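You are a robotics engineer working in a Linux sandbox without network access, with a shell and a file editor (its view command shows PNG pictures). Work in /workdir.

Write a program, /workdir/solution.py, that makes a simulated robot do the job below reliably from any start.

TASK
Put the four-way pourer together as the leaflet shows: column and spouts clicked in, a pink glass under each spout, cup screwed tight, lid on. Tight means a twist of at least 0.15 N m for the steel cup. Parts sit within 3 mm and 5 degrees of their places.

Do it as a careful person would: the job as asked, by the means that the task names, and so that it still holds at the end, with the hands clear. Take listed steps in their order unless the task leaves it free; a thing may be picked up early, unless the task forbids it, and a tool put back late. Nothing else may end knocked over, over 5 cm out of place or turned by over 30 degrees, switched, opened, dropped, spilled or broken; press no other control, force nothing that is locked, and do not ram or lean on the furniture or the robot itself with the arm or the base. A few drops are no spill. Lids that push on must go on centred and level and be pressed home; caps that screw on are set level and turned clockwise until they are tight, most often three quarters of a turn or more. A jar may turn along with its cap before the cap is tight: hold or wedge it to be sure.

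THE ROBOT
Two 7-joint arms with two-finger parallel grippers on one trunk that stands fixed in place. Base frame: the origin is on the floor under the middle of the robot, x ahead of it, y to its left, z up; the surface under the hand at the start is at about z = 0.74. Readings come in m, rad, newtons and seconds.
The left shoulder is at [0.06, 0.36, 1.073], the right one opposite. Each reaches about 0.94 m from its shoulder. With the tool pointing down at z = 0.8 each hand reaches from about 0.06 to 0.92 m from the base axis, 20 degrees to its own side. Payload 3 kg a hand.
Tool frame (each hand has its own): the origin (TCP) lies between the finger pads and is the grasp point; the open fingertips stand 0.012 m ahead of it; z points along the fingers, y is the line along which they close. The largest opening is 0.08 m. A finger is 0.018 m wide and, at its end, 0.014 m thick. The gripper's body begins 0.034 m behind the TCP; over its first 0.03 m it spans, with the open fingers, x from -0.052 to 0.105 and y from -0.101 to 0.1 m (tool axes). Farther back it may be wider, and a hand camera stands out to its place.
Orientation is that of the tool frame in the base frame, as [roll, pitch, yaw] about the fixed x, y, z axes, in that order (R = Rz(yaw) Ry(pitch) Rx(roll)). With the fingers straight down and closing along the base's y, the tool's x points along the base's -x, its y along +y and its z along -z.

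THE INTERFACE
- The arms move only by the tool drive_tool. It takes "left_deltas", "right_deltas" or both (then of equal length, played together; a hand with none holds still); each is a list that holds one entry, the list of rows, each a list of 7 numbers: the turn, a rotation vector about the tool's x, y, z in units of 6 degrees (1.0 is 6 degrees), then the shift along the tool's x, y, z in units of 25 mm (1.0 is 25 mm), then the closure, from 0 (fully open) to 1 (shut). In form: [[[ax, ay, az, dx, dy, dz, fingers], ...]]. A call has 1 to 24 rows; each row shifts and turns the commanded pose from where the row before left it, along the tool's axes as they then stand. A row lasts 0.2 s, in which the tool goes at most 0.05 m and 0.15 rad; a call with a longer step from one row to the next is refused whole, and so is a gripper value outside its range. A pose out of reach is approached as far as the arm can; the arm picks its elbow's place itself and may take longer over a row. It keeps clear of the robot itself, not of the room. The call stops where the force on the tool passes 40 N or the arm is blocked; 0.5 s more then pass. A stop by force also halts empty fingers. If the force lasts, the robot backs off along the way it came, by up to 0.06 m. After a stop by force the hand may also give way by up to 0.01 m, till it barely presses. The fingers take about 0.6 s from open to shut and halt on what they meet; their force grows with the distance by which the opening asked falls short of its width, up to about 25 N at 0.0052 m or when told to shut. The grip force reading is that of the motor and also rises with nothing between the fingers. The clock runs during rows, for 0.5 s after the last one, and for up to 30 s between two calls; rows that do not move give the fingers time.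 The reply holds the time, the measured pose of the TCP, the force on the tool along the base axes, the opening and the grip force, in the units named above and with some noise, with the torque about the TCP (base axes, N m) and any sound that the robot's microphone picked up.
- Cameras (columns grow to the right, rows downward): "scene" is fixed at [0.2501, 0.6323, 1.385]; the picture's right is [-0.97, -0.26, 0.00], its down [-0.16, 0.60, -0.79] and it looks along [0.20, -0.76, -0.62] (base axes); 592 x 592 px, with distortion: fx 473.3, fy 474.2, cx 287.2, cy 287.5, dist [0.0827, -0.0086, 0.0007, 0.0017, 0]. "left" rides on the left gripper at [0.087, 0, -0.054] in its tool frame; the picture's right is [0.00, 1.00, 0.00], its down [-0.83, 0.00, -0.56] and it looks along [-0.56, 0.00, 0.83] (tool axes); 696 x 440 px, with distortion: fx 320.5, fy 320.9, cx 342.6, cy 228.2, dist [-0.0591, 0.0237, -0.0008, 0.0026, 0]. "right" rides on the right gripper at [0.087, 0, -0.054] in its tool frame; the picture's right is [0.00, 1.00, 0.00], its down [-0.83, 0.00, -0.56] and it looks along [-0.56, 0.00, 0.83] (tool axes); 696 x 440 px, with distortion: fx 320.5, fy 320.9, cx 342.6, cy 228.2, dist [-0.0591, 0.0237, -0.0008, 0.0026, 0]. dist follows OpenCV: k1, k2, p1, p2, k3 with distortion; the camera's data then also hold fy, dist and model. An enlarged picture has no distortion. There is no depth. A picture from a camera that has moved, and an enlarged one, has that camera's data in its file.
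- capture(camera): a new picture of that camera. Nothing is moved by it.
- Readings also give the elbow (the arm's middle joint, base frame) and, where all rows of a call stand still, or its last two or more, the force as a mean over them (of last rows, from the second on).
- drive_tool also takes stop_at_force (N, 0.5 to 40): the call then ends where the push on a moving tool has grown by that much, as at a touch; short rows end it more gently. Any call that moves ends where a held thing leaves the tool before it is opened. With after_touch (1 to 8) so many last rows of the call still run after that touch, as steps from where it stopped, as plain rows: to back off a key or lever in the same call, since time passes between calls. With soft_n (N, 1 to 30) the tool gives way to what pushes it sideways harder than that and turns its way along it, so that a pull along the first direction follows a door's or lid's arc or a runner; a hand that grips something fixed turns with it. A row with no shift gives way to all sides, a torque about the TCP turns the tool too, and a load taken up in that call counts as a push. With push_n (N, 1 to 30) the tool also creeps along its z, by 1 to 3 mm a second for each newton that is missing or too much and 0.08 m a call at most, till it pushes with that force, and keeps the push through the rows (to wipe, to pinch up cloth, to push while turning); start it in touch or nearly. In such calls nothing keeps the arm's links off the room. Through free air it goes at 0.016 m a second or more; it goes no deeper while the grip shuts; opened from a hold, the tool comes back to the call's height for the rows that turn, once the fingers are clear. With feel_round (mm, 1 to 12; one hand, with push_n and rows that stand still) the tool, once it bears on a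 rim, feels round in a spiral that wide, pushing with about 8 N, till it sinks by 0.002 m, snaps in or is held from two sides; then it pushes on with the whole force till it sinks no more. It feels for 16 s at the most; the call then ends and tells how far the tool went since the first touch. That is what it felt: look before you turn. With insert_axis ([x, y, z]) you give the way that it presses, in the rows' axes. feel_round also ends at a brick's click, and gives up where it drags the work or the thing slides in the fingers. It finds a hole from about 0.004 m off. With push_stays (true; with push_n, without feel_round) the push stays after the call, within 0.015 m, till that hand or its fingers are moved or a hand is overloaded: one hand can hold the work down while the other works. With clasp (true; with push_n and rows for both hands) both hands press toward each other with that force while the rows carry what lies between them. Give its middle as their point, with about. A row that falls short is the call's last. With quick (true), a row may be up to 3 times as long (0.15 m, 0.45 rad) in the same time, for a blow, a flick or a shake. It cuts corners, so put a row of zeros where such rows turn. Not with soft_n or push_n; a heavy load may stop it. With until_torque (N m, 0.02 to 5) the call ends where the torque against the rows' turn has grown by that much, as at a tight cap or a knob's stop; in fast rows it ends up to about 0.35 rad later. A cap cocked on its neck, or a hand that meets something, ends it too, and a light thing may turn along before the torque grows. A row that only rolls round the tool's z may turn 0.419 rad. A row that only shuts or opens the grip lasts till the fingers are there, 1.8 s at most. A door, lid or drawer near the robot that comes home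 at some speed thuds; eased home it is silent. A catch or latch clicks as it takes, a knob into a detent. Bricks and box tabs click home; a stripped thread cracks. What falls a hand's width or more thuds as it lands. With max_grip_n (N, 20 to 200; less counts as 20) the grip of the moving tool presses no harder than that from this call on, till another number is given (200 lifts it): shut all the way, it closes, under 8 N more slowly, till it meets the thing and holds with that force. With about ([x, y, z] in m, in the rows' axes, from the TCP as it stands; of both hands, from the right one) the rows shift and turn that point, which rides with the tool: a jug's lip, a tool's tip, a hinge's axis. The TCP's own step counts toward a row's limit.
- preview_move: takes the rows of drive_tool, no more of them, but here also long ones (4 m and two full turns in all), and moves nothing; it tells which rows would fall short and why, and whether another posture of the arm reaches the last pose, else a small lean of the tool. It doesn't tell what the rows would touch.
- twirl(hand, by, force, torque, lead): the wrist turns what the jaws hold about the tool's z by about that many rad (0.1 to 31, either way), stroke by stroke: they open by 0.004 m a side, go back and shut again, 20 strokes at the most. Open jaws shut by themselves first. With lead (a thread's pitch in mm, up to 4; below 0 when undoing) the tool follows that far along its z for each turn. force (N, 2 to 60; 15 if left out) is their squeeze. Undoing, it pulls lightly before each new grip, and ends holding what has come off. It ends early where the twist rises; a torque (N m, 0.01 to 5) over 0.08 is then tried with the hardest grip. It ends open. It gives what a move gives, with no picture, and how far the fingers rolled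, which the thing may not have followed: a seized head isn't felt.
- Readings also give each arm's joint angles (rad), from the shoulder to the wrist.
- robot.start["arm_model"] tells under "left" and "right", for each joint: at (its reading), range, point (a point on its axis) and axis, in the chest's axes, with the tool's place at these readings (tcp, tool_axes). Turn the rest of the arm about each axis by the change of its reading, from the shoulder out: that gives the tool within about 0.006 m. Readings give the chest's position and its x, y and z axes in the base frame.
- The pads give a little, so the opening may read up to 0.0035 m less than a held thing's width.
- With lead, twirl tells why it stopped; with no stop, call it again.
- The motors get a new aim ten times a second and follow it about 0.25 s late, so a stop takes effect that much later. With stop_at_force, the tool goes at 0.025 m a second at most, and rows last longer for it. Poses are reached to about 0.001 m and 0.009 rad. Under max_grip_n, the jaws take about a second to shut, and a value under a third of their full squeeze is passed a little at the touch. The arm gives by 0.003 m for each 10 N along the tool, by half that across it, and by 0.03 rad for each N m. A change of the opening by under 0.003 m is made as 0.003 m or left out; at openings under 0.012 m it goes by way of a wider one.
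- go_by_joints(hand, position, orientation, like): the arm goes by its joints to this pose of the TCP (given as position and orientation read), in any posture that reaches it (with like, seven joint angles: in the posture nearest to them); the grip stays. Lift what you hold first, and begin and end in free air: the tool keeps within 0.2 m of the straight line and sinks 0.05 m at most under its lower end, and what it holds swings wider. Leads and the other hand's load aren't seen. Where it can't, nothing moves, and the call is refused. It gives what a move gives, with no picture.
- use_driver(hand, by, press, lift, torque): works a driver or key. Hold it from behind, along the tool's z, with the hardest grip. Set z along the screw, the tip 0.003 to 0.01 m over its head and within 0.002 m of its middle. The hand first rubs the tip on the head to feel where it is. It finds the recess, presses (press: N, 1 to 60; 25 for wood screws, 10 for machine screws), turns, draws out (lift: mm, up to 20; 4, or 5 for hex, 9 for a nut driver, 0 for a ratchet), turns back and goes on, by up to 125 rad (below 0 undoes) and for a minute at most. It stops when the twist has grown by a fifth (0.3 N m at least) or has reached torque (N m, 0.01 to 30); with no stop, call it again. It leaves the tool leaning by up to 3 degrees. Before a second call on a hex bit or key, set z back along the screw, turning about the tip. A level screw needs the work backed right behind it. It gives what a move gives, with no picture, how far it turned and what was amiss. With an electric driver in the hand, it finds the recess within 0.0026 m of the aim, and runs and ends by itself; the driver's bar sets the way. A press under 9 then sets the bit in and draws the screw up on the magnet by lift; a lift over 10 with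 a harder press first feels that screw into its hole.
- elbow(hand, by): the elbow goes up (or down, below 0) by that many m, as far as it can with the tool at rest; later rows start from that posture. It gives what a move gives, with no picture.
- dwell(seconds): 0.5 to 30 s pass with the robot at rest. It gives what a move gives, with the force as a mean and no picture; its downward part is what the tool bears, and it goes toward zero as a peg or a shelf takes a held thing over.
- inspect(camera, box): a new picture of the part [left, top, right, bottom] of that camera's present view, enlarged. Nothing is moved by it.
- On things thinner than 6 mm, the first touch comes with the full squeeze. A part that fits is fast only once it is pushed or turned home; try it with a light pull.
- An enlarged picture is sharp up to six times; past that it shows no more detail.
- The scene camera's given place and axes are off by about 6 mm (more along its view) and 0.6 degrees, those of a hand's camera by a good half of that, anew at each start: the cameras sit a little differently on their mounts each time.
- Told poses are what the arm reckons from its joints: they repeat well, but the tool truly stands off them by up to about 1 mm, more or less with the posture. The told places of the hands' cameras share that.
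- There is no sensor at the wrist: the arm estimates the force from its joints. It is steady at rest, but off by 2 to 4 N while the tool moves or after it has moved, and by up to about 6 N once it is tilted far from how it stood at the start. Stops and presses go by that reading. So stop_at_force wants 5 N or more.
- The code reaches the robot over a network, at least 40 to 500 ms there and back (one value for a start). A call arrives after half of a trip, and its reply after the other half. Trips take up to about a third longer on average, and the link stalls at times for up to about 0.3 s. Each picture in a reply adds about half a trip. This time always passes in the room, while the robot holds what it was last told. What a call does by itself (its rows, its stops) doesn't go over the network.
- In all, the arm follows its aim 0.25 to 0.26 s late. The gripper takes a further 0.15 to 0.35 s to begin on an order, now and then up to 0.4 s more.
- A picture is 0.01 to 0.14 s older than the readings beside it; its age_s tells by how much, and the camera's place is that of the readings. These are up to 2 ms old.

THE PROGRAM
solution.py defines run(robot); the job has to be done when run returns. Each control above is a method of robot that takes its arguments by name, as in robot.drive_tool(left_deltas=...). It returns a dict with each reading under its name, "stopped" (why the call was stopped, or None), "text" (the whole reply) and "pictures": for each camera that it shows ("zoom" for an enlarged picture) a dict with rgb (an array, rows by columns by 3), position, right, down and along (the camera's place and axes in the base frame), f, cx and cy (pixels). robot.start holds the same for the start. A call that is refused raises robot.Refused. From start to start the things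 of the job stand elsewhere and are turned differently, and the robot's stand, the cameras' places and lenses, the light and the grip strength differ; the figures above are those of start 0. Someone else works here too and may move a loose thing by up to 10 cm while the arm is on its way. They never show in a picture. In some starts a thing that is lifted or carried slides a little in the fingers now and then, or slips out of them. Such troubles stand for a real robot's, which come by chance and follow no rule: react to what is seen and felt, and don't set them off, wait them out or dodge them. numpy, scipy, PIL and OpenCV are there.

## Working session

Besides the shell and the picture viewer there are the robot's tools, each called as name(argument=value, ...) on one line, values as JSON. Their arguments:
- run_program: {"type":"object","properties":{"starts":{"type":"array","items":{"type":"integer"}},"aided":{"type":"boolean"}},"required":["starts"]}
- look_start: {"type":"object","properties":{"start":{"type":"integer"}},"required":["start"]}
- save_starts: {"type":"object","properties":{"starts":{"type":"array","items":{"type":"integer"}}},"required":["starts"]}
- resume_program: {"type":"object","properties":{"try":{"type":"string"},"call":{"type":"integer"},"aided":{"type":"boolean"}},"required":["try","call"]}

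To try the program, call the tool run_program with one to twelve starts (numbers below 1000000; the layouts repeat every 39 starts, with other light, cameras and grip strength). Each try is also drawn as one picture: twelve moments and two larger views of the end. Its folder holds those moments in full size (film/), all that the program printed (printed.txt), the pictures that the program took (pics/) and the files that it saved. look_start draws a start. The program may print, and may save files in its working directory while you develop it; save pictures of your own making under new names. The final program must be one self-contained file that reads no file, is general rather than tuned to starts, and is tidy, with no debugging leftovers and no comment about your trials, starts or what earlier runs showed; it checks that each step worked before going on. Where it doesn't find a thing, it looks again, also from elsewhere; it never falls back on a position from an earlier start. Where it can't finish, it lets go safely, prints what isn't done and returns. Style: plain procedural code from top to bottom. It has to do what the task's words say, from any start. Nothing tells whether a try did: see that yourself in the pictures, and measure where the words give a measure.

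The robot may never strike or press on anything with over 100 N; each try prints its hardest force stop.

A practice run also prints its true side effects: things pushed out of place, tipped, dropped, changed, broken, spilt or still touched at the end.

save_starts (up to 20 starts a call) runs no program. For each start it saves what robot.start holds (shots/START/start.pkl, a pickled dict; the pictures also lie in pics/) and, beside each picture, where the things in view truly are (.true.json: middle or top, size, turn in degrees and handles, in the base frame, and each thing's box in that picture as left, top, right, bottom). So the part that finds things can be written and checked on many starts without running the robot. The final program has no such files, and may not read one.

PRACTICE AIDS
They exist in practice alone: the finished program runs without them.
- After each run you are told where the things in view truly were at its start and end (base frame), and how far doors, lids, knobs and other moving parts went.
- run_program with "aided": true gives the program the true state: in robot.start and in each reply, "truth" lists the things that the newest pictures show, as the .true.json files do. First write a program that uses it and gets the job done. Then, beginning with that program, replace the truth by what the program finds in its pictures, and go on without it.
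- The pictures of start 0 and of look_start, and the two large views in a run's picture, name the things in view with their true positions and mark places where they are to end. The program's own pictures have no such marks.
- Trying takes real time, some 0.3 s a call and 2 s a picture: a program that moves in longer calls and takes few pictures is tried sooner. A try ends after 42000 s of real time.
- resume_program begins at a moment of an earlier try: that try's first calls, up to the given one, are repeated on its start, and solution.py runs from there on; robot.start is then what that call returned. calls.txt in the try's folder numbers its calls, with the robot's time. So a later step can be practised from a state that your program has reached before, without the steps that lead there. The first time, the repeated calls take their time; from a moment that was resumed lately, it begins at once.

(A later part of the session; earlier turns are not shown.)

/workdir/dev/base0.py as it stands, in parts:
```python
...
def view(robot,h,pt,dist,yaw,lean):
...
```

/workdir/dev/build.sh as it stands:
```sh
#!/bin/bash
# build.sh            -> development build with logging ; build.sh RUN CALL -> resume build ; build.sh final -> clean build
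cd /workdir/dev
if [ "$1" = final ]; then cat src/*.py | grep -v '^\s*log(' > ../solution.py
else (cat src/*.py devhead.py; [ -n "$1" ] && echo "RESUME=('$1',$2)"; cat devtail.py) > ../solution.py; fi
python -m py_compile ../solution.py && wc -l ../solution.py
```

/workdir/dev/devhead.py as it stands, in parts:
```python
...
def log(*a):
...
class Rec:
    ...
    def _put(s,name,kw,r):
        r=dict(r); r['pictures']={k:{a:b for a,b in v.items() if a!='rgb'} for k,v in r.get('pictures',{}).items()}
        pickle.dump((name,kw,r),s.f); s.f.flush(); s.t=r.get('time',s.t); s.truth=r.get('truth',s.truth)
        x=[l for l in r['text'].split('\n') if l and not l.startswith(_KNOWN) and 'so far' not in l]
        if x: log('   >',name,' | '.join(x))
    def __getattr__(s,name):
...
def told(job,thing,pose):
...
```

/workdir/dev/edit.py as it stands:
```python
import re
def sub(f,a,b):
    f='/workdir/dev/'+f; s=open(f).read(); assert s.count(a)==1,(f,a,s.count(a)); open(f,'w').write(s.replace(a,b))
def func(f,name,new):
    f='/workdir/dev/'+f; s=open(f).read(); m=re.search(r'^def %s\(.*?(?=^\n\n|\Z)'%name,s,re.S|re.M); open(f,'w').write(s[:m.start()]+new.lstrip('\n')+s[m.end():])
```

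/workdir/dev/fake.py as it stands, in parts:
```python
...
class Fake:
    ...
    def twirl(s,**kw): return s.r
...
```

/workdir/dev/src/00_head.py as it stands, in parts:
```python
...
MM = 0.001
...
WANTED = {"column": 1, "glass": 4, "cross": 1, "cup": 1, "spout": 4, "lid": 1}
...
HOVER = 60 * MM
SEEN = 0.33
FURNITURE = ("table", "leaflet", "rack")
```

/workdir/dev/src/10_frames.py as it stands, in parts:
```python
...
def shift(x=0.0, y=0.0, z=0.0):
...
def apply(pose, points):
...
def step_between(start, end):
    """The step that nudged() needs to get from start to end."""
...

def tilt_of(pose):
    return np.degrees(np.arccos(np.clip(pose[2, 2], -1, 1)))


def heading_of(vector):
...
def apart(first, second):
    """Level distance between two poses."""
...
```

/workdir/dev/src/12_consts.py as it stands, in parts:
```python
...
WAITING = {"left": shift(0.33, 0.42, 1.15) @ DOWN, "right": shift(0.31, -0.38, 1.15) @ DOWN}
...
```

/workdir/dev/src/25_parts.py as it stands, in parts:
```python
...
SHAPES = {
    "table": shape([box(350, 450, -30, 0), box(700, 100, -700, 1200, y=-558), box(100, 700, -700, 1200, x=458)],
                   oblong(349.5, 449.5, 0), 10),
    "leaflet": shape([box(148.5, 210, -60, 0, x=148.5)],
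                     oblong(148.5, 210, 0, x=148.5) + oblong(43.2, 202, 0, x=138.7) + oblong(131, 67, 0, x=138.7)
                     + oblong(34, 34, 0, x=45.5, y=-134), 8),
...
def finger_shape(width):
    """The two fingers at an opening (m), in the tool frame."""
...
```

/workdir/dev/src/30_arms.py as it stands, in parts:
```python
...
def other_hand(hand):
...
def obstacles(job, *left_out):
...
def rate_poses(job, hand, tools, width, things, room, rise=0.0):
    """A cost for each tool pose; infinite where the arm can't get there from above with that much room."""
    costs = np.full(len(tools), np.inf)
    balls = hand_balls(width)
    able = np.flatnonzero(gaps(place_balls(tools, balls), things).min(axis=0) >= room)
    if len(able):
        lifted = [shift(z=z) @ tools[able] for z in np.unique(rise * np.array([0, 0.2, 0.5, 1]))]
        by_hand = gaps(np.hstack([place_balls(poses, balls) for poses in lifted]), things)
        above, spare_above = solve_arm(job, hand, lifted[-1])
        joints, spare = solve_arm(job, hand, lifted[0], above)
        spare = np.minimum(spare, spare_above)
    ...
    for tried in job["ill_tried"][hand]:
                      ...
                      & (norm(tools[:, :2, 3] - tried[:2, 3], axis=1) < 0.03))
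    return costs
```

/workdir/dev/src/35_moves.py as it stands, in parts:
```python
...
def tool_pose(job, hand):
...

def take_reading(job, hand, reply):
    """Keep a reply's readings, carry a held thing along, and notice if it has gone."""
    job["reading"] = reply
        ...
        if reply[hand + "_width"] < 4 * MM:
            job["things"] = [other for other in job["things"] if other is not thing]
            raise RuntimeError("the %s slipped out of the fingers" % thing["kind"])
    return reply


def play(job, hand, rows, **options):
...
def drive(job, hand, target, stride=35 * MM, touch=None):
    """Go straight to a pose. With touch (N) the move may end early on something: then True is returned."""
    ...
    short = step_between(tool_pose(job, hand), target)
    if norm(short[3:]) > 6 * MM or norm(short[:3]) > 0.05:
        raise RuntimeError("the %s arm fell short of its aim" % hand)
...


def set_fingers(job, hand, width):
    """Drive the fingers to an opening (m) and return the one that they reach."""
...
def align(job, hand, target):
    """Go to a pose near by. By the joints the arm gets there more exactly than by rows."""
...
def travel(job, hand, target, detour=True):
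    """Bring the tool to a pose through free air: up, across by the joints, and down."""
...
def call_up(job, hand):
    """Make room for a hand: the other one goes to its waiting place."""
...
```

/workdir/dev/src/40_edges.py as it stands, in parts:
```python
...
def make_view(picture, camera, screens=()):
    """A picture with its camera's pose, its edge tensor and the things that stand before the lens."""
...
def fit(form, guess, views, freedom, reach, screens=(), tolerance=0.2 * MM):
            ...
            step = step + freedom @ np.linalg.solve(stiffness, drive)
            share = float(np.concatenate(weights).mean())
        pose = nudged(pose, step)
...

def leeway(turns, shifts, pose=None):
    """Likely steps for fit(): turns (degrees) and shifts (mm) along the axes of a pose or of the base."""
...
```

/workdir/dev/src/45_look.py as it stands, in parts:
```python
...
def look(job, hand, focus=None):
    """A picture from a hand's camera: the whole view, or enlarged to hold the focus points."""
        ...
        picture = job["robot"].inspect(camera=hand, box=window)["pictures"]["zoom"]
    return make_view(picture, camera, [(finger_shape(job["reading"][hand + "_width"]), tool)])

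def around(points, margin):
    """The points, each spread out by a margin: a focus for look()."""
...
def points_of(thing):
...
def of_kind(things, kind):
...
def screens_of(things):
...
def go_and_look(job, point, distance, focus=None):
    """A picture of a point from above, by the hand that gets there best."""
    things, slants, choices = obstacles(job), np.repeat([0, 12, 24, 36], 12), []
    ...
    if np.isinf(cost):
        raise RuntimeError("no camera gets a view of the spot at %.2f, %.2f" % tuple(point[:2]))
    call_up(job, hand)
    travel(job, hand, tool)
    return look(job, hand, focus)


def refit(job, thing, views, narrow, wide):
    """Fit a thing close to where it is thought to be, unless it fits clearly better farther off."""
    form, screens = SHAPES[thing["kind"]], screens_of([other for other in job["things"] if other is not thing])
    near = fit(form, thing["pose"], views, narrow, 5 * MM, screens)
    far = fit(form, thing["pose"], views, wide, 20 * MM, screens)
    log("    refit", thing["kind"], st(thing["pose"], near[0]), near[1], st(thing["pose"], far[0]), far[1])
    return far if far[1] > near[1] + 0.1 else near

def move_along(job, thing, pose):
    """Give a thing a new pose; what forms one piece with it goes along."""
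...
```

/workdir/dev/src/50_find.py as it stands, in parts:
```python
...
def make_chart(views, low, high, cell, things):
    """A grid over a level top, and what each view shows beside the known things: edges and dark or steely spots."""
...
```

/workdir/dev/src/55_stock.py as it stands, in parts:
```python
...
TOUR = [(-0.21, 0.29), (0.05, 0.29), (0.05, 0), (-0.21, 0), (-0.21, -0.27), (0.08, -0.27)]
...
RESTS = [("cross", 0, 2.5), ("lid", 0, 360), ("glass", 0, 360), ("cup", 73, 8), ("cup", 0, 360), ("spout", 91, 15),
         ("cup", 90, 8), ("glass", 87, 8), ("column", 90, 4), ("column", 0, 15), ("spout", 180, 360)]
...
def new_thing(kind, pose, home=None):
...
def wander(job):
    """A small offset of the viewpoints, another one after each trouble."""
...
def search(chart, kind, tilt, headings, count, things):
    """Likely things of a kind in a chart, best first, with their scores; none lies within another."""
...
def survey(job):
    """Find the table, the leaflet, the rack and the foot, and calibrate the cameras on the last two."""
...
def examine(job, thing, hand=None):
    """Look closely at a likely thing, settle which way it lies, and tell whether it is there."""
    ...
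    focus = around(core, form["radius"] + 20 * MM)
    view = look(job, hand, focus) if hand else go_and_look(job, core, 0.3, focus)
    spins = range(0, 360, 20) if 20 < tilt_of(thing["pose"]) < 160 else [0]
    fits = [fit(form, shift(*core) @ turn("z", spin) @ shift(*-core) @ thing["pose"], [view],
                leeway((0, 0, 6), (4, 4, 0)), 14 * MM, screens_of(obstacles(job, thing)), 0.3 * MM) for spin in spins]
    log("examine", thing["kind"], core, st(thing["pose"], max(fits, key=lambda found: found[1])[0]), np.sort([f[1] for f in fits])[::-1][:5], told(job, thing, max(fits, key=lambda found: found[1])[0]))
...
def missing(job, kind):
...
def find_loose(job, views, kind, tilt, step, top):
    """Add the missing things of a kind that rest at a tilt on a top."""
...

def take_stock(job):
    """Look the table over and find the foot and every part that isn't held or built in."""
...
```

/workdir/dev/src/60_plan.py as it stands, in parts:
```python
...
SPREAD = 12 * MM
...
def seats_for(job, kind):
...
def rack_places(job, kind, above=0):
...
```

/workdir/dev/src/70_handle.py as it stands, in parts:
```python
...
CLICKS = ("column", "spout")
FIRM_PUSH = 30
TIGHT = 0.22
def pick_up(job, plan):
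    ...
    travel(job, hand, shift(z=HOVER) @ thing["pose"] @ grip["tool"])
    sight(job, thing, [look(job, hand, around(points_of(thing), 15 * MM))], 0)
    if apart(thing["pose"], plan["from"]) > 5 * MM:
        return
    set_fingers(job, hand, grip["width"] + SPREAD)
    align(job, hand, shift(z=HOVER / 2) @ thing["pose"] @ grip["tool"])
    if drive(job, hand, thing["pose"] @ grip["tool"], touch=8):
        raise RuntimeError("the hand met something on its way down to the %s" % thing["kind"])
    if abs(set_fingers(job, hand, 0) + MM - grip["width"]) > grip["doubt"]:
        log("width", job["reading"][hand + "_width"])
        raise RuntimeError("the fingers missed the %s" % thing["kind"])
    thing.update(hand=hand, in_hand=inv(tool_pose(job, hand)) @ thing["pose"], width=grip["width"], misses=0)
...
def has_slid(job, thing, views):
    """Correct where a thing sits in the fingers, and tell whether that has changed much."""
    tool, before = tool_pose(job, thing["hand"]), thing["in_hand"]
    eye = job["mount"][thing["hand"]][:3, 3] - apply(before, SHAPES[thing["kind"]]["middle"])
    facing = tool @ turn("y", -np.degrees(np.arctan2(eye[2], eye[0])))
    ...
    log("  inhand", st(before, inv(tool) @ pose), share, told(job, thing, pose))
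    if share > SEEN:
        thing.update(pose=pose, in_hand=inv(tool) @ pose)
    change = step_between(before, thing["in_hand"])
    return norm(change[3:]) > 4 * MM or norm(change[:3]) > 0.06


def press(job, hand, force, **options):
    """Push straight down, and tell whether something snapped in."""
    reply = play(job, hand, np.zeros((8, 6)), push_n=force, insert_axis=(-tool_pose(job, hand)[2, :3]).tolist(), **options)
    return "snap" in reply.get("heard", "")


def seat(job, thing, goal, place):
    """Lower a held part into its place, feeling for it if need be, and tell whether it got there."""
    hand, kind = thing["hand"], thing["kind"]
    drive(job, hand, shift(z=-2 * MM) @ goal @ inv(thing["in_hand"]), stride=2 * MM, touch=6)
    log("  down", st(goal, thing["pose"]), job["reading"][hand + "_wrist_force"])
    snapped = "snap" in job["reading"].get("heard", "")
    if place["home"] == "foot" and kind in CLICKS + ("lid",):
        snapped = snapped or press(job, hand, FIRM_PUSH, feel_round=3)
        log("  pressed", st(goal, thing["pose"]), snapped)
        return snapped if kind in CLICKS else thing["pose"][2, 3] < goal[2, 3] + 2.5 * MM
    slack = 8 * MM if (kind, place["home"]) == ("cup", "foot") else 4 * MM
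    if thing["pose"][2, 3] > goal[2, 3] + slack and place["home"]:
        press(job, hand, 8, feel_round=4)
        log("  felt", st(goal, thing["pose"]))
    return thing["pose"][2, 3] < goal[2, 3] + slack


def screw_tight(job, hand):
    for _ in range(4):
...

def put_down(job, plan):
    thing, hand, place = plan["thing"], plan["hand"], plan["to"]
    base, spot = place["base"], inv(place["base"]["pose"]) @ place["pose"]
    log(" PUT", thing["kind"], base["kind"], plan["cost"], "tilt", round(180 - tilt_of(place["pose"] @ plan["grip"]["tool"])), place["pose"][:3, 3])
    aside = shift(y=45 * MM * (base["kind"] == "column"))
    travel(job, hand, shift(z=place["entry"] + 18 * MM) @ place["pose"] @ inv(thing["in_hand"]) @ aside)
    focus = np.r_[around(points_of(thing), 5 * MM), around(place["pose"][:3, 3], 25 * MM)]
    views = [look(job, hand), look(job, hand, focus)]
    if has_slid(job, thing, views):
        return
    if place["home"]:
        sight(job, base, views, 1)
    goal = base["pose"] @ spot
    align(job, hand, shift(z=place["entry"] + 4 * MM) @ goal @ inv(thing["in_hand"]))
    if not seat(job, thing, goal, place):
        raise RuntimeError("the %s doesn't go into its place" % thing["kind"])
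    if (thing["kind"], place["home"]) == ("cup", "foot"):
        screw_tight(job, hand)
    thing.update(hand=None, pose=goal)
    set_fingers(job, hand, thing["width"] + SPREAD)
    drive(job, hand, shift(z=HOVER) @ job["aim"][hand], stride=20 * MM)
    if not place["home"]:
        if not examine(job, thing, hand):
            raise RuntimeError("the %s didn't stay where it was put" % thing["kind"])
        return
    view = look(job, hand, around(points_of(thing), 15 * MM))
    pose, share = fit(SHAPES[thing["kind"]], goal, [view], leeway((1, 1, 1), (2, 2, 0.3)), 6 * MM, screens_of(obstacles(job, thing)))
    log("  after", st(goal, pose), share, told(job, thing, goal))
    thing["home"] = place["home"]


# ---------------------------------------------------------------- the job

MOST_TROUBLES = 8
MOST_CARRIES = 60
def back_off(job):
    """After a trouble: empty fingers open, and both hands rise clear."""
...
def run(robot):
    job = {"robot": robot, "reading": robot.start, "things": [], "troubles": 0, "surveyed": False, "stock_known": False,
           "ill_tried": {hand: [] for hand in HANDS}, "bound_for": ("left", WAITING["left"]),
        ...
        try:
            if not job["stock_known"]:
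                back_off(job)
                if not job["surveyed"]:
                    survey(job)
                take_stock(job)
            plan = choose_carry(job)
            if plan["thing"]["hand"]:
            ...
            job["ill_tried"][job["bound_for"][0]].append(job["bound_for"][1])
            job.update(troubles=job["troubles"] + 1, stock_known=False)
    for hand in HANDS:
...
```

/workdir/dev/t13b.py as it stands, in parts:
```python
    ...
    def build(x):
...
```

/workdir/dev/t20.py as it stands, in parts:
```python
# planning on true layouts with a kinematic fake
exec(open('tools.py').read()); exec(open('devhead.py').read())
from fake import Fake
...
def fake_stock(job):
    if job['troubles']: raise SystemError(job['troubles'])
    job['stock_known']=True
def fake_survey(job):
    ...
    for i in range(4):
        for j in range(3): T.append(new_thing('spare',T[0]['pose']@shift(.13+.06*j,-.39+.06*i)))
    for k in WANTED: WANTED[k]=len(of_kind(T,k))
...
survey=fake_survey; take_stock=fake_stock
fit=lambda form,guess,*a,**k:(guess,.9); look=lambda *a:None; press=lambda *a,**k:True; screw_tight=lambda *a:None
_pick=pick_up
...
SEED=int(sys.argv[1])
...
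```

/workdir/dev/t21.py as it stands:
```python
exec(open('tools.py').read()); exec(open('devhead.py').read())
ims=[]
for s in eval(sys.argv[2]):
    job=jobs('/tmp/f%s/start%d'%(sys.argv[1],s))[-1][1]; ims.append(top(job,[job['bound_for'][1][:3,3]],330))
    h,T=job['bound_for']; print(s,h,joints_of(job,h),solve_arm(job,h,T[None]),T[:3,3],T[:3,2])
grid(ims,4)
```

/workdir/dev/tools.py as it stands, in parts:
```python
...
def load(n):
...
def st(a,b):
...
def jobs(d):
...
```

```bash
cd /workdir/runs/012_start1 && grep "spout 91\|examine spout\|TROUBLE\|pink" log.txt | cut -c1-150 | sed -n 9,48p; cd /workdir/dev; python - <<'E'
exec(open('tools.py').read())
P,C=load(12)
for i in range(82,88):
    n,kw,r=C[i]; print(i,n,r['time'],r['left_position'],r['left_orientation'],r['left_wrist_force'],r['left_width'],r['stopped'],r.get('heard'))
E
```

```text
[103 180] pink [ 30.66  29.31  22.44  22.08   5.22   2.92  -1.46  -2.72  -2.83  -4.3   -4.81  -5.15  -6.48  -7.65  -7.9  -10.04]
[105 184] search spout 91 [109, 95, 91, 70, 66, 51, 58, 41, 44]
[107 188] examine spout [0.6  0.28 0.75] [ 0.   -0.    1.13 -0.61  0.63  0.  ] [0.76 0.76 0.76 0.41 0.4 ] ERR [-0.3  0.2  0.9] tilt 91/91
[109 191] examine spout [0.7  0.19 0.75] [-0.   -0.   -1.08 -0.47  0.49  0.  ] [0.7  0.7  0.69 0.43 0.43] ERR [-0.4 -0.3  0.9] tilt 91/91
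[111 194] examine spout [ 0.78 -0.    0.75] [ 0.   -0.    6.96  3.28 -1.6   0.  ] [0.73 0.73 0.43 0.43 0.43] ERR [-1.1 -0.1  0.9] tilt 91/91
[114 202] examine spout [0.8  0.25 0.75] [   0.      0.   -144.13   44.67   15.63    0.  ] [0.2  0.15 0.12 0.11 0.1 ] ERR [2.4 5.8 0.9] tilt 91/91
[117 204] examine spout [0.81 0.26 0.75] [  0.     0.   140.19  29.94  44.28   0.  ] [0.24 0.15 0.14 0.14 0.13] ERR [ 4.5 19.   0.9] tilt 91/91
[120 212] examine spout [0.68 0.18 0.75] [-0.   -0.   -8.57  2.32  7.58  0.  ] [0.29 0.24 0.16 0.16 0.16] ERR [1.  4.  0.9] tilt 91/91
[123 221] examine spout [0.8  0.25 0.75] [ 0.    0.   -0.07  0.51  2.58  0.  ] [0.05] ERR [ 1.7 -7.8  9.7] tilt 180/91
[123 221] search spout 91 []
[123 221] search spout 91 [29, 30]
[123 221] TROUBLE not found: spout
[144 266] pink [ 39.29  31.25  25.52  25.26  -7.45  -9.68  -9.73 -10.28 -10.76 -11.13 -11.73 -11.99 -12.35 -13.73 -14.47 -16.97]
[146 270] search spout 91 [77, 94, 95, 64, 59, 52, 45, 58]
[148 273] examine spout [0.59 0.28 0.75] [-0.    0.   -4.69 -0.17 -2.46  0.  ] [0.75 0.75 0.75 0.45 0.45] ERR [0.1 0.1 0.9] tilt 91/91
[150 276] examine spout [ 0.78 -0.    0.75] [ 0.    0.   -1.02 -0.84  0.12  0.  ] [0.71 0.71 0.44 0.43 0.43] ERR [-1.1  0.2  0.9] tilt 91/91
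[152 278] examine spout [0.7  0.19 0.75] [-0.   -0.    3.97 -0.47 -1.89  0.  ] [0.7  0.7  0.53 0.42 0.42] ERR [-0.3 -0.3  0.9] tilt 91/91
[155 287] examine spout [0.8  0.25 0.75] [  -0.      0.   -118.52   31.6    22.88    0.  ] [0.29 0.2  0.19 0.18 0.13] ERR [-5.9  3.4  0.9] tilt 91/91
[157 288] examine spout [0.81 0.26 0.75] [  0.    -0.   170.06  17.47  50.95   0.  ] [0.27 0.19 0.16 0.15 0.14] ERR [-1.3 17.   0.9] tilt 91/91
[160 296] examine spout [ 0.9  -0.32  0.75] [ -0.    -0.     9.13  -9.76 -10.18   0.  ] [0.91 0.29 0.21 0.15 0.14] ERR [ 107.6 -320.1    0.9] tilt 91/
[163 304] examine spout [0.8  0.25 0.75] [ 0.   -0.   -0.04 -0.09  1.68  0.  ] [0.1] ERR [ 0.3 -8.5  9.7] tilt 180/91
[163 304] search spout 91 []
[163 304] search spout 91 [26]
[163 304] TROUBLE not found: spout
[188 342] pink [ 31.74  30.23  27.08  25.32   0.73   0.    -3.74  -5.04  -5.83  -6.23  -6.7   -7.52  -7.83  -8.51 -13.66]
[191 348] search spout 91 [123, 83, 74, 81, 63, 61, 53, 46]
[194 352] examine spout [0.59 0.28 0.75] [0.   0.   0.5  0.19 0.45 0.  ] [0.77 0.77 0.42 0.42 0.4 ] ERR [0.2 0.1 0.9] tilt 91/91
[197 356] examine spout [0.7  0.19 0.75] [  0.    -0.   -89.97 -21.04  33.56   0.  ] [0.7  0.7  0.44 0.43 0.42] ERR [-0.7  0.1  0.9] tilt 91/91
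[200 364] examine spout [0.8  0.25 0.75] [ -0.     0.   -87.35 -15.78 -22.33   0.  ] [0.27 0.14 0.13 0.11 0.1 ] ERR [ 12.8 -18.6   0.9] tilt 91/91
[203 372] examine spout [ 0.78 -0.    0.75] [  0.     0.    91.14  15.68 -36.22   0.  ] [0.69 0.69 0.44 0.43 0.43] ERR [-1.2  0.   0.9] tilt 91/91
[206 380] examine spout [0.81 0.26 0.75] [ 0.   -0.   16.89 20.95 -1.73  0.  ] [0.27 0.17 0.14 0.12 0.12] ERR [15.5 -2.7  0.9] tilt 91/91
[209 388] examine spout [ 0.77 -0.02  0.75] [-0.   -0.    7.32  6.33 -3.46  0.  ] [0.25 0.22 0.22 0.22 0.2 ] ERR [ 3.7 -1.5  0.9] tilt 91/91
[212 396] examine spout [0.8  0.25 0.75] [ 0.   -0.    0.02  1.01  0.9   0.  ] [0.07] ERR [ 0.8 -9.8  9.7] tilt 180/91
[214 398] examine spout [0.8  0.26 0.75] [ 0.    0.   -0.05  1.69 -0.56  0.  ] [0.07] ERR [2.1 5.8 9.7] tilt 180/91
[214 398] search spout 91 []
[214 398] search spout 91 [38, 29]
[214 398] TROUBLE not found: spout
[239 444] pink [ 29.46  21.94  20.31   9.14   2.19   2.02  -0.08  -2.45  -2.97  -4.    -5.09  -6.06  -7.04  -8.67  -9.49 -10.41]
[242 450] search spout 91 [111, 81, 102, 67, 57, 51, 59, 50, 42, 48]
[245 454] examine spout [ 0.78 -0.    0.75] [ 0.    0.   -0.66 -0.54 -0.08  0.  ] [0.71 0.71 0.43 0.43 0.42] ERR [-1.  -0.1  0.9] tilt 91/91
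82 go_by_joints 123.5 [0.629, -0.1304, 0.8656] [-3.14, 0.002, 1.297] [0.3, 1.2, -0.4] 0.0241 None None
83 drive_tool 124.9 [0.6292, -0.13, 0.8606] [-3.14, 0.002, 1.297] [0.2, 0.5, -2.0] 0.0241 stopped in row 4 (left hand): the force on the tool changed by as much as was asked; the commanded pose now lies on the row's line, as far along as the tool got None
84 drive_tool 143.1 [0.6281, -0.1293, 0.8431] [3.128, 0.004, 1.325] [5.1, -2.2, 5.7] 0.0241 None None
85 drive_tool 146.0 [0.6264, -0.1277, 0.8975] [3.138, -0.002, 1.33] [2.3, 1.0, -3.0] 0.0241 None None
86 drive_tool 149.0 [0.6261, -0.1274, 0.9578] [3.138, -0.002, 1.33] [-0.4, 0.1, -2.7] 0.0241 None None
87 go_by_joints 152.6 [0.3296, 0.4205, 1.1497] [3.14, 0.0, -3.142] [1.8, 0.8, -1.4] 0.0241 None None
```

```bash
cd /workdir/dev && export OMP_NUM_THREADS=1; python - <<'E'
from edit import *
sub('src/40_edges.py','share = float(np.concatenate(weights).mean())','share = float(np.concatenate(weights).sum() / max(sum(map(len, weights)), 40))')
sub('src/35_moves.py','norm(short[3:]) > 6 * MM or norm(short[:3]) > 0.05','norm(short[3:]) > 12 * MM or norm(short[:3]) > 0.1')
sub('src/30_arms.py','''    return costs
''','''    return costs + 40 * np.maximum(0.25 - norm(tools[:, :2, 3] - WAITING[other_hand(hand)][:2, 3], axis=1), 0)
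''')
sub('src/45_look.py','''    return make_view(picture, camera, [(finger_shape(job["reading"][hand + "_width"]), tool)])''',
'''    held = screens_of(thing for thing in job["things"] if thing["hand"] == hand)
    return make_view(picture, camera, [(finger_shape(job["reading"][hand + "_width"]), tool)] + held)''')
sub('src/45_look.py','''        raise RuntimeError("no camera gets a view of the spot at %.2f, %.2f" % tuple(point[:2]))
''','''        return []
''')
sub('src/45_look.py','''    return look(job, hand, focus)
''','''    return [look(job, hand, focus)]
''')
sub('src/45_look.py','"""A picture of a point from above, by the hand that gets there best."""','"""A list with a view of a point from above, by the hand that gets there best; empty if none does."""')
sub('src/45_look.py','screens_of([other for other in job["things"] if other is not thing])','screens_of(obstacles(job, thing))')
func('src/45_look.py','sight','''
def sight(job, base, views):
    """Correct the pose of what a part is to go on, from close views."""
    spin = 1.5 if base["kind"] in ("foot", "rack", "cross") else 0
    pose, share = refit(job, base, views, leeway((0, 0, spin), (2, 2, 1)), leeway((0, 0, 3 * spin), (8, 8, 1)))
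    log("  seen", base["kind"], st(base["pose"], pose), share, told(job, base, pose))
    if share < GLIMPSED:
        job["foot_known"] = False
        raise RuntimeError("the %s isn't where it was" % base["kind"])
    move_along(job, base, pose)
''')
sub('src/00_head.py','SEEN = 0.33','SEEN = 0.4\nGLIMPSED = 0.3')
sub('src/55_stock.py','''    view = look(job, hand, focus) if hand else go_and_look(job, core, 0.3, focus)''','''    views = [look(job, hand, focus)] if hand else go_and_look(job, core, 0.3, focus)''')
sub('src/55_stock.py','''@ thing["pose"], [view],
''','''@ thing["pose"], views,
''')
func('src/55_stock.py','take_stock','''
def find_foot(job):
    """Look for the foot round where it was, and set the pourer there."""
    foot, reach = job["things"][3], np.array([0.24, 0.24, 0])
    middle = foot["pose"][:3, 3]
    views = sum((go_and_look(job, middle + wander(job) + [0, y, 0], 0.42) for y in (-0.07, 0.07)), [])
    chart = make_chart(views, middle - reach, middle + reach, 2 * MM, of_kind(job["things"], "leaflet"))
    found = search(chart, "foot", 0, heading_of(foot["pose"][:, 0]) + np.arange(-44, 46, 2), 3, [])
    if not found or found[0]["score"] < 0.6:
        raise RuntimeError("the foot is not to be seen")
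    log("foot", st(foot["pose"], found[0]["pose"]))
    move_along(job, foot, found[0]["pose"])
    job["foot_known"] = True


def take_stock(job):
    """Look the table over and find every part that isn't held or built in."""
    table, _, rack, foot = job["things"][:4]
    views = sum((go_and_look(job, apply(table["pose"], np.r_[spot, 0]) + wander(job), 0.37) for spot in TOUR), [])
    job["things"][4:] = [thing for thing in job["things"][4:] if thing["hand"] or thing["home"] == "foot"]
    for kind in WANTED:
        for place in rack_places(job, kind) + seats_for(job, kind):
            thing = new_thing(kind, place["pose"], "rack" if place["home"] == "rack" else None)
            share = fit(SHAPES[kind], place["pose"], views, leeway((0, 0, 0), (1, 1, 1)), 3 * MM,
                        screens_of(obstacles(job)), 0.7 * MM)[1]
            log("nest", kind, share)
            if missing(job, kind) and share > 0.25 and examine(job, thing):
                job["things"].append(thing)
    for top in (table, foot, rack):
        for kind, tilt, step in RESTS:
            if missing(job, kind) or (kind, tilt) == ("glass", 0) and top is table:
                find_loose(job, views, kind, tilt, step, top)
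    lacking = [kind for kind in WANTED if missing(job, kind)]
    if lacking:
        raise RuntimeError("not found: " + ", ".join(lacking))
''')
sub('src/35_moves.py','''            job["things"] = [other for other in job["things"] if other is not thing]
            raise RuntimeError("the %s slipped out of the fingers" % thing["kind"])
''','''            lose(job, thing, "slipped out of the fingers")
''')
sub('src/35_moves.py','''def take_reading(''','''def lose(job, thing, how):
    """Strike a part off the list, so that it is looked for again."""
    job["things"] = [other for other in job["things"] if other is not thing]
    raise RuntimeError("the %s %s" % (thing["kind"], how))


def take_reading(''')
H='src/70_handle.py'
sub(H,'''    sight(job, thing, [look(job, hand, around(points_of(thing), 15 * MM))], 0)
    if apart(thing["pose"], plan["from"]) > 5 * MM:
        return
''','''    if not examine(job, thing, hand):
        lose(job, thing, "isn't where it was")
    if differ(thing["pose"], plan["from"]):
        return
''')
sub(H,'''raise RuntimeError("the hand met something on its way down to the %s" % thing["kind"])''','''lose(job, thing, "has something in the hand's way")''')
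sub(H,'''raise RuntimeError("the fingers missed the %s" % thing["kind"])''','''lose(job, thing, "wasn't between the fingers")''')
sub(H,'''raise RuntimeError("the %s didn't stay where it was put" % thing["kind"])''','''lose(job, thing, "didn't stay where it was put")''')
sub(H,'''    change = step_between(before, thing["in_hand"])
    return norm(change[3:]) > 4 * MM or norm(change[:3]) > 0.06
''','''    return differ(before, thing["in_hand"])
''')
sub(H,'''    if share > SEEN:
        thing.update(pose''','''    if share > GLIMPSED:
        thing.update(pose''')
sub(H,'''    eye = job["mount"]''','''    views = [dict(view, screens=view["screens"][:1]) for view in views]
    eye = job["mount"]''')
sub('src/10_frames.py','''def tilt_of''','''def differ(first, second):
    change = step_between(first, second)
    return norm(change[3:]) > 4 * MM or norm(change[:3]) > 0.08


def tilt_of''')
func(H,'press','''
def press(job, hand, force, **options):
    """Push straight down, and tell whether something snapped in."""
    reply = play(job, hand, np.zeros((12, 6)), push_n=force, insert_axis=(-tool_pose(job, hand)[2, :3]).tolist(), **options)
    return "snap" in reply.get("heard", "")
''')
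func(H,'seat','''
def seat(job, thing, goal, place):
    """Lower a held part into its place, feeling for it if need be, and tell whether it got there."""
    hand, kind = thing["hand"], thing["kind"]
    deep = goal[2, 3] + (8 if (kind, place["home"]) == ("cup", "foot") else 4.5) * MM
    drive(job, hand, shift(z=-2 * MM) @ goal @ inv(thing["in_hand"]), stride=2 * MM, touch=7)
    log("  down", st(goal, thing["pose"]), job["reading"][hand + "_wrist_force"])
    snapped = "snap" in job["reading"].get("heard", "")
    if thing["pose"][2, 3] > deep and place["home"]:
        snapped |= press(job, hand, 8, feel_round=4)
        log("  felt", st(goal, thing["pose"]), job["reading"][hand + "_wrist_force"])
    if place["home"] == "foot" and (kind == "lid" or kind in CLICKS and thing["pose"][2, 3] < deep):
        snapped = snapped or press(job, hand, FIRM_PUSH)
        log("  pressed", st(goal, thing["pose"]), snapped, job["reading"][hand + "_wrist_force"])
        return snapped or kind == "lid" and thing["pose"][2, 3] < goal[2, 3] + 2 * MM
    return thing["pose"][2, 3] < deep
''')
sub(H,'"surveyed": False, "stock_known": False,','"surveyed": False, "foot_known": True,')
sub(H,'''            if not job["stock_known"]:
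                back_off(job)
                if not job["surveyed"]:
                    survey(job)
                take_stock(job)
''','''            if job.pop("upset", False):
                back_off(job)
            if not job["surveyed"]:
                survey(job)
            if not job["foot_known"]:
                find_foot(job)
            if any(missing(job, kind) for kind in WANTED):
                take_stock(job)
''')
sub(H,'stock_known=False)','upset=True)')
sub(H,'MOST_TROUBLES = 8','MOST_TROUBLES = 3')
sub('t20.py',"    if job['troubles']: raise SystemError(job['troubles'])\n    job['stock_known']=True","    raise SystemError")
sub('src/45_look.py','''    log("    refit", thing["kind"], st(thing["pose"], near[0]), near[1], st(thing["pose"], far[0]), far[1])
''','''    log("    refit", thing["kind"], near[1], st(thing["pose"], far[0]), far[1]) if differ(near[0], far[0]) or far[1] > near[1] + 0.04 else 0
''')
sub('devhead.py',"        if x: log(","        if x and name!='inspect': log(")
exec(open('tools.py').read())
job=jobs('/workdir/runs/012_start1')[1][1]
print(np.array([(inv(job['things'][0]['pose'])@t['pose'])[:2,3] for t in of_kind(job['things'],'spare')]).T*1000)
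E
./build.sh; cat > L <<'E'
#!/bin/bash
# L run-prefix pattern [width]
for d in /workdir/runs/$1*; do echo "== $(basename $d)"; grep -E "$2" $d/log.txt | sed -E 's/ +/ /g; s/\[ /[/g; s/ \]/]/g; s/; the commanded pose.*//; s/the force on the tool changed by as much as was asked/TOUCH/; s/ \((left|right) hand\)//; s/tool went since the first touch/went/' | cut -c1-${3:-170}; done
E
chmod +x L
```

```text
[[ 295.77  234.32  172.26  234.47  296.05  296.24  234.65  172.91  234.47  172.48  172.38  296.51]
 [-169.59 -169.61 -169.63 -231.47 -231.36 -293.1  -355.08 -355.25 -293.34 -293.5  -231.62 -354.76]]
1456 ../solution.py
```

run_program(starts=[1], aided=true)

```text
start 1: the program crashed; ended at 128 s after 83 calls; force stops 0; side effects: pourer column is still touched; picture: runs/013_start1/film.png
truly, at the start (base frame, m): pourer foot middle [0.628, -0.13, 0.761], turned -106.0 degrees; red cross piece middle [0.793, 0.116, 0.746], turned -90.0 degrees; pink shot glass middle [0.622, -0.361, 0.772], turned 80.0 degrees; pink shot glass middle [0.831, -0.093, 0.772], turned 127.0 degrees; pink shot glass middle [0.726, -0.463, 0.772], turned 94.0 degrees; pink shot glass middle [0.706, -0.336, 0.772], turned -51.0 degrees; red lid middle [0.587, -0.508, 0.754], turned 16.0 degrees; square column middle [0.643, 0.136, 0.801], turned -90.0 degrees; spout middle [0.695, 0.189, 0.749], turned 68.0 degrees; spout middle [0.777, -0.011, 0.749], turned -12.0 degrees; spout middle [0.603, 0.282, 0.749], turned 81.0 degrees; spout middle [0.803, 0.256, 0.749], turned -17.0 degrees; steel cup middle [0.862, -0.34, 0.768], turned 178.0 degrees
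truly, at the end (base frame, m): pourer foot middle [0.628, -0.13, 0.761], turned -106.0 degrees; red cross piece middle [0.793, 0.116, 0.746], turned -90.0 degrees; pink shot glass middle [0.622, -0.361, 0.772], turned 80.0 degrees; pink shot glass middle [0.831, -0.093, 0.772], turned 127.0 degrees; pink shot glass middle [0.726, -0.463, 0.772], turned 94.0 degrees; pink shot glass middle [0.706, -0.336, 0.772], turned -51.0 degrees; red lid middle [0.587, -0.508, 0.754], turned 16.0 degrees; square column middle [0.628, -0.13, 0.855], turned -106.0 degrees; spout middle [0.695, 0.189, 0.749], turned 68.0 degrees; spout middle [0.777, -0.011, 0.749], turned -12.0 degrees; spout middle [0.603, 0.282, 0.749], turned 81.0 degrees; spout middle [0.803, 0.256, 0.749], turned -17.0 degrees; steel cup middle [0.862, -0.34, 0.768], turned 178.0 degrees; pourer leaflet middle [1.004, -0.008, 0.873], turned -95.0 degrees; shot glass middle [1.003, -0.304, 0.772], turned 90.0 degrees
Traceback (most recent call last):
  File "solution.py", line 1456, in run
    _run(Rec(robot))
    ~~~~^^^^^^^^^^^^
  File "solution.py", line 1385, in run
    put_down(job, plan)
    ~~~~~~~~^^^^^^^^^^^
  File "solution.py", line 1328, in put_down
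    sight(job, base, views, 1)
    ~~~~~^^^^^^^^^^^^^^^^^^^^^
TypeError: sight() takes 3 positional arguments but 4 were given
```

```bash
cd /workdir/dev && export OMP_NUM_THREADS=1; python - <<'E'
from edit import *
sub('src/70_handle.py','sight(job, base, views, 1)','sight(job, base, views)')
sub('t20.py','shift(.13+.06*j,-.39+.06*i)','shift(.172+.062*j,-.355+.062*i)')
sub('t20.py','look=lambda *a:None','look=lambda *a:dict(screens=[])')
E
./build.sh; (python t20.py 0 "[8,25]" 2>&1 | tail -4 & python t20.py 0 "[32,27]" 2>&1 | tail -4; wait)
```

```text
1456 ../solution.py
Trouble: the right arm finds no clear way
Trouble: the right arm finds no clear way
Not done: the glass and all after it.
27 27s 319 21 spL>ta15R cuR>ta14 
8 23s 301 20 spR>ta18R 
25 37s 313 21 spL>ta9R cuR>ta12 spL>ta8R 
```

run_program(starts=[1], aided=true)

```text
start 1: the program ran to its end; ended at 185 s after 117 calls; force stops 0; side effects: pourer column is still touched; picture: runs/014_start1/film.png
truly, at the start (base frame, m): pourer foot middle [0.628, -0.13, 0.761], turned -106.0 degrees; red cross piece middle [0.793, 0.116, 0.746], turned -90.0 degrees; pink shot glass middle [0.622, -0.361, 0.772], turned 80.0 degrees; pink shot glass middle [0.831, -0.093, 0.772], turned 127.0 degrees; pink shot glass middle [0.726, -0.463, 0.772], turned 94.0 degrees; pink shot glass middle [0.706, -0.336, 0.772], turned -51.0 degrees; red lid middle [0.587, -0.508, 0.754], turned 16.0 degrees; square column middle [0.643, 0.136, 0.801], turned -90.0 degrees; spout middle [0.695, 0.189, 0.749], turned 68.0 degrees; spout middle [0.777, -0.011, 0.749], turned -12.0 degrees; spout middle [0.603, 0.282, 0.749], turned 81.0 degrees; spout middle [0.803, 0.256, 0.749], turned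 -17.0 degrees; steel cup middle [0.862, -0.34, 0.768], turned 178.0 degrees
truly, at the end (base frame, m): pourer foot middle [0.31, -0.38, 1.069], turned -180.0 degrees; red cross piece middle [0.793, 0.116, 0.746], turned -90.0 degrees; pink shot glass middle [0.622, -0.361, 0.772], turned 80.0 degrees; pink shot glass middle [0.831, -0.093, 0.772], turned 127.0 degrees; pink shot glass middle [0.726, -0.463, 0.772], turned 94.0 degrees; pink shot glass middle [0.706, -0.336, 0.772], turned -51.0 degrees; red lid middle [0.587, -0.508, 0.754], turned 16.0 degrees; square column middle [0.31, -0.381, 1.125], turned -180.0 degrees; spout middle [0.695, 0.189, 0.749], turned 68.0 degrees; spout middle [0.777, -0.011, 0.749], turned -12.0 degrees; spout middle [0.603, 0.282, 0.749], turned 81.0 degrees; spout middle [0.803, 0.256, 0.749], turned -17.0 degrees; steel cup middle [0.862, -0.34, 0.768], turned 178.0 degrees
Trouble: the left arm fell short of its aim
Trouble: the foot isn't where it was
Trouble: the foot is not to be seen
Trouble: the foot is not to be seen
Not done: the column and all after it.
```

```bash
cd /workdir/dev && ./L 014 . | sed -n '/PUT column/,$p' | head -24; python - <<'E'
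exec(open('tools.py').read())
P,C=load(14)
for i in range(82,91):
    n,kw,r=C[i]
    if 'time' in r: print(i,n,r['time'],r.get('left_position'),r.get('left_orientation'),r.get('left_wrist_force'),r.get('left_width'),r.get('heard'),[k for k in kw if 'delt' not in k])
E
```

```text
[75 123] PUT column foot 3.279 tilt 0 [0.63 -0.13 0.76]
[80 127] inhand [-0. -0.28 0. 0.03 -0.14 0.04] 0.776 ERR [0.7 0.4 1.] tilt 0/0
[80 127] seen foot [0. 0. 0.03 0.25 -0.52 -0.26] 0.799 ERR [0.4 -0.7 -0.1] tilt 0/0
[82 131] down [0.12 -0.03 -0.08 0.61 0.34 1.71] [-1.3, 1.7, 4.9]
[83 134] > drive_tool heard: snap
[83 134] pressed [-0.05 -0.22 -0.08 0.88 0.5 0.41] True [-8.8, 10.8, 28.6]
[85 138] TROUBLE the left arm fell short of its aim
[85 138] --- cpu 15
[87 142] PICK column right 3.378 lean 0 tilt 0 0.024 [0.63 -0.13 0.82] to foot
[90 148] examine column [0.63 -0.13 0.82] [0. 0. -0.19 0.45 0.56 0.] [0.78] ERR [0.8 -0.1 -0.3] tilt 0/0
[95 155] lifted 0.024 33.0
[95 155] --- cpu 16
[95 155] PUT column foot 3.152 tilt 0 [0.63 -0.13 0.76]
[100 160] inhand [0. -0.91 -0. -0.76 0.09 -0.9] 0.633 ERR [0.9 0.8 1.2] tilt 1/0
[100 160] seen foot [0. 0. 0.1 -0.54 -0.33 0.29] 0.123 ERR [0.9 1. -36.8] tilt 0/0
[100 160] TROUBLE the foot isn't where it was
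[100 160] --- cpu 16
[108 174] search foot 0 [35, 45]
[108 174] TROUBLE the foot is not to be seen
[108 174] --- cpu 17
[115 181] search foot 0 [33]
[115 181] TROUBLE the foot is not to be seen
82 drive_tool 131.3 [0.629, -0.1304, 0.8437] [3.14, -0.005, 1.295] [-1.3, 1.7, 4.9] 0.0241 None ['stop_at_force']
83 drive_tool 134.2 [0.629, -0.13, 0.8424] [3.136, -0.003, 1.295] [-8.8, 10.8, 28.6] 0.0241 snap ['push_n', 'insert_axis']
84 drive_tool 136.2 [0.629, -0.1299, 0.8424] [3.136, -0.003, 1.295] [0.3, 0.8, -0.6] 0.0359 None []
85 drive_tool 137.6 [0.628, -0.1306, 0.8847] [3.136, -0.003, 1.295] [1.7, 0.5, -0.2] 0.0359 None []
86 drive_tool 138.6 [0.6284, -0.1305, 0.8851] [-3.14, 0.002, 1.295] [1.6, 0.3, -0.1] 0.0481 None []
87 drive_tool 141.6 [0.6289, -0.131, 0.9449] [-3.14, 0.002, 1.295] [0.3, 0.5, -0.9] 0.0481 None ['stop_at_force']
88 go_by_joints 145.4 [0.3297, 0.4201, 1.1499] [-3.142, -0.001, -3.141] [2.7, 0.3, -0.1] 0.0481 None ['hand', 'position', 'orientation', 'like']
89 go_by_joints 148.5 [0.33, 0.42, 1.15] [-3.142, -0.001, 3.14] [2.3, 0.4, -1.3] 0.0481 None ['hand', 'position', 'orientation', 'like']
```

```bash
cd /workdir/dev && export OMP_NUM_THREADS=1; python - <<'E'
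from edit import *
H='src/70_handle.py'
func(H,'press','''
def press(job, hand, force, **options):
    """Push straight down, ease off, and tell whether something snapped in."""
    reply = play(job, hand, np.zeros((12, 6)), push_n=force, insert_axis=(-tool_pose(job, hand)[2, :3]).tolist(), **options)
    log("    force", reply[hand + "_wrist_force"])
    align(job, hand, tool_pose(job, hand))
    return "snap" in reply.get("heard", "")
''')
sub(H,'snapped = snapped or press(job, hand, FIRM_PUSH)','snapped = snapped or any(press(job, hand, force) for force in PUSHES)')
sub(H,'FIRM_PUSH = 30','PUSHES = (18, 30)')
func(H,'put_down','''
def put_down(job, plan):
    thing, hand, place = plan["thing"], plan["hand"], plan["to"]
    base, spot = place["base"], inv(place["base"]["pose"]) @ place["pose"]
    log(" PUT", thing["kind"], base["kind"], plan["cost"], "tilt", round(180 - tilt_of(place["pose"] @ plan["grip"]["tool"])), place["pose"][:3, 3])
    aside = shift(y=45 * MM * (base["kind"] == "column"))
    call_up(job, hand)
    travel(job, hand, shift(z=place["entry"] + 18 * MM) @ place["pose"] @ inv(thing["in_hand"]) @ aside)
    focus = np.r_[around(points_of(thing), 5 * MM), around(place["pose"][:3, 3], 25 * MM)]
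    views = [look(job, hand), look(job, hand, focus)]
    if has_slid(job, thing, views):
        return
    if place["home"]:
        sight(job, base, views)
    goal = base["pose"] @ spot
    align(job, hand, shift(z=place["entry"] + 4 * MM) @ goal @ inv(thing["in_hand"]))
    if not seat(job, thing, goal, place):
        raise RuntimeError("the %s doesn't go into its place" % thing["kind"])
    thing.update(hand=None, pose=goal)
    if (thing["kind"], place["home"]) == ("cup", "foot"):
        screw_tight(job, hand, thing)
    thing["home"] = place["home"]
    set_fingers(job, hand, thing["width"] + SPREAD)
    drive(job, hand, shift(z=HOVER) @ job["aim"][hand], stride=20 * MM)
    if not place["home"]:
        if not examine(job, thing, hand):
            lose(job, thing, "didn't stay where it was put")
        return
    view = look(job, hand, around(points_of(thing), 15 * MM))
    pose, share = fit(SHAPES[thing["kind"]], goal, [view], leeway((1, 1, 1), (2, 2, 0.3)), 6 * MM, screens_of(obstacles(job, thing)))
    log("  after", st(goal, pose), share, told(job, thing, goal))
''')
func(H,'screw_tight','''
def screw_tight(job, hand, cup):
    for _ in range(3):
        reply = take_reading(job, hand, job["robot"].twirl(hand=hand, by=20, force=15, torque=TIGHT, lead=1.25))
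        if "torque asked for" in (reply["stopped"] or ""):
            return
    lose(job, cup, "doesn't get tight")
''')
E
./build.sh; python t20.py 0 "[32]" 2>&1 | tail -8; grep -B3 TROUBLE /tmp/f0/start32/log.txt | cut -c1-100| head -12;  python t21.py 0 "[32]"
```

```text
1460 ../solution.py
32 12s 113 11 spL>ta12R spR>ra16 spR>ra19 spR>ra22 spR>ra25 Trouble: the right arm finds no clear way
Trouble: the right arm finds no clear way
Trouble: the right arm finds no clear way
Trouble: the right arm finds no clear way
Not done: the glass and all after it.
[0 0] --- cpu 7
[0 0] PICK spout right 16.91 lean 45 tilt 46 0.018 [0.29 0.27 0.75] to rack
[0 0] detour
[0 0] TROUBLE the right arm finds no clear way
[0 0] --- cpu 9
[0 0] PICK spout right 19.883 lean 45 tilt 46 0.018 [0.29 0.27 0.75] to rack
[0 0] detour
[0 0] TROUBLE the right arm finds no clear way
[0 0] --- cpu 10
[0 0] PICK spout right 22.869 lean 45 tilt 46 0.018 [0.29 0.27 0.75] to rack
[0 0] detour
[0 0] TROUBLE the right arm finds no clear way
32 right [ 0.14 -0.46  0.15  2.45  0.07  1.14 -0.54] (array([[ 1.13,  1.08,  0.44,  1.16, -0.98,  1.64, -0.62]]), array([0.54])) [0.29 0.27 0.82] [ 0.52 -0.5  -0.69]
```

run_program(starts=[1], aided=true)

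```text
start 1: the program ran to its end; ended at 767 s after 433 calls; force stops 0; side effects: pourer spout0 is still touched; picture: runs/015_start1/film.png
truly, at the start (base frame, m): pourer foot middle [0.628, -0.13, 0.761], turned -106.0 degrees; red cross piece middle [0.793, 0.116, 0.746], turned -90.0 degrees; pink shot glass middle [0.622, -0.361, 0.772], turned 80.0 degrees; pink shot glass middle [0.831, -0.093, 0.772], turned 127.0 degrees; pink shot glass middle [0.726, -0.463, 0.772], turned 94.0 degrees; pink shot glass middle [0.706, -0.336, 0.772], turned -51.0 degrees; red lid middle [0.587, -0.508, 0.754], turned 16.0 degrees; square column middle [0.643, 0.136, 0.801], turned -90.0 degrees; spout middle [0.695, 0.189, 0.749], turned 68.0 degrees; spout middle [0.777, -0.011, 0.749], turned -12.0 degrees; spout middle [0.603, 0.282, 0.749], turned 81.0 degrees; spout middle [0.803, 0.256, 0.749], turned -17.0 degrees; steel cup middle [0.862, -0.34, 0.768], turned 178.0 degrees
truly, at the end (base frame, m): pourer foot middle [0.629, -0.131, 0.761], turned -106.0 degrees; red cross piece middle [0.628, -0.131, 0.856], turned -106.0 degrees; pink shot glass middle [0.645, -0.073, 0.786], turned 176.0 degrees; pink shot glass middle [0.613, -0.187, 0.786], turned 157.0 degrees; pink shot glass middle [0.687, -0.147, 0.786], turned 145.0 degrees; pink shot glass middle [0.571, -0.114, 0.786], turned 0.0 degrees; red lid middle [0.587, -0.508, 0.754], turned 16.0 degrees; square column middle [0.629, -0.131, 0.818], turned -106.0 degrees; spout middle [0.307, -0.38, 1.134], turned 130.0 degrees; spout middle [0.577, 0.159, 0.765], turned 55.0 degrees; spout middle [0.578, 0.205, 0.765], turned 99.0 degrees; spout middle [0.579, 0.113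, 0.765], turned -80.0 degrees; steel cup middle [0.629, -0.131, 0.897], turned 169.0 degrees
Trouble: the spout has something in the hand's way
Trouble: the spout doesn't go into its place
Trouble: the spout doesn't go into its place
Trouble: the spout doesn't go into its place
Not done: the spout and all after it.
```

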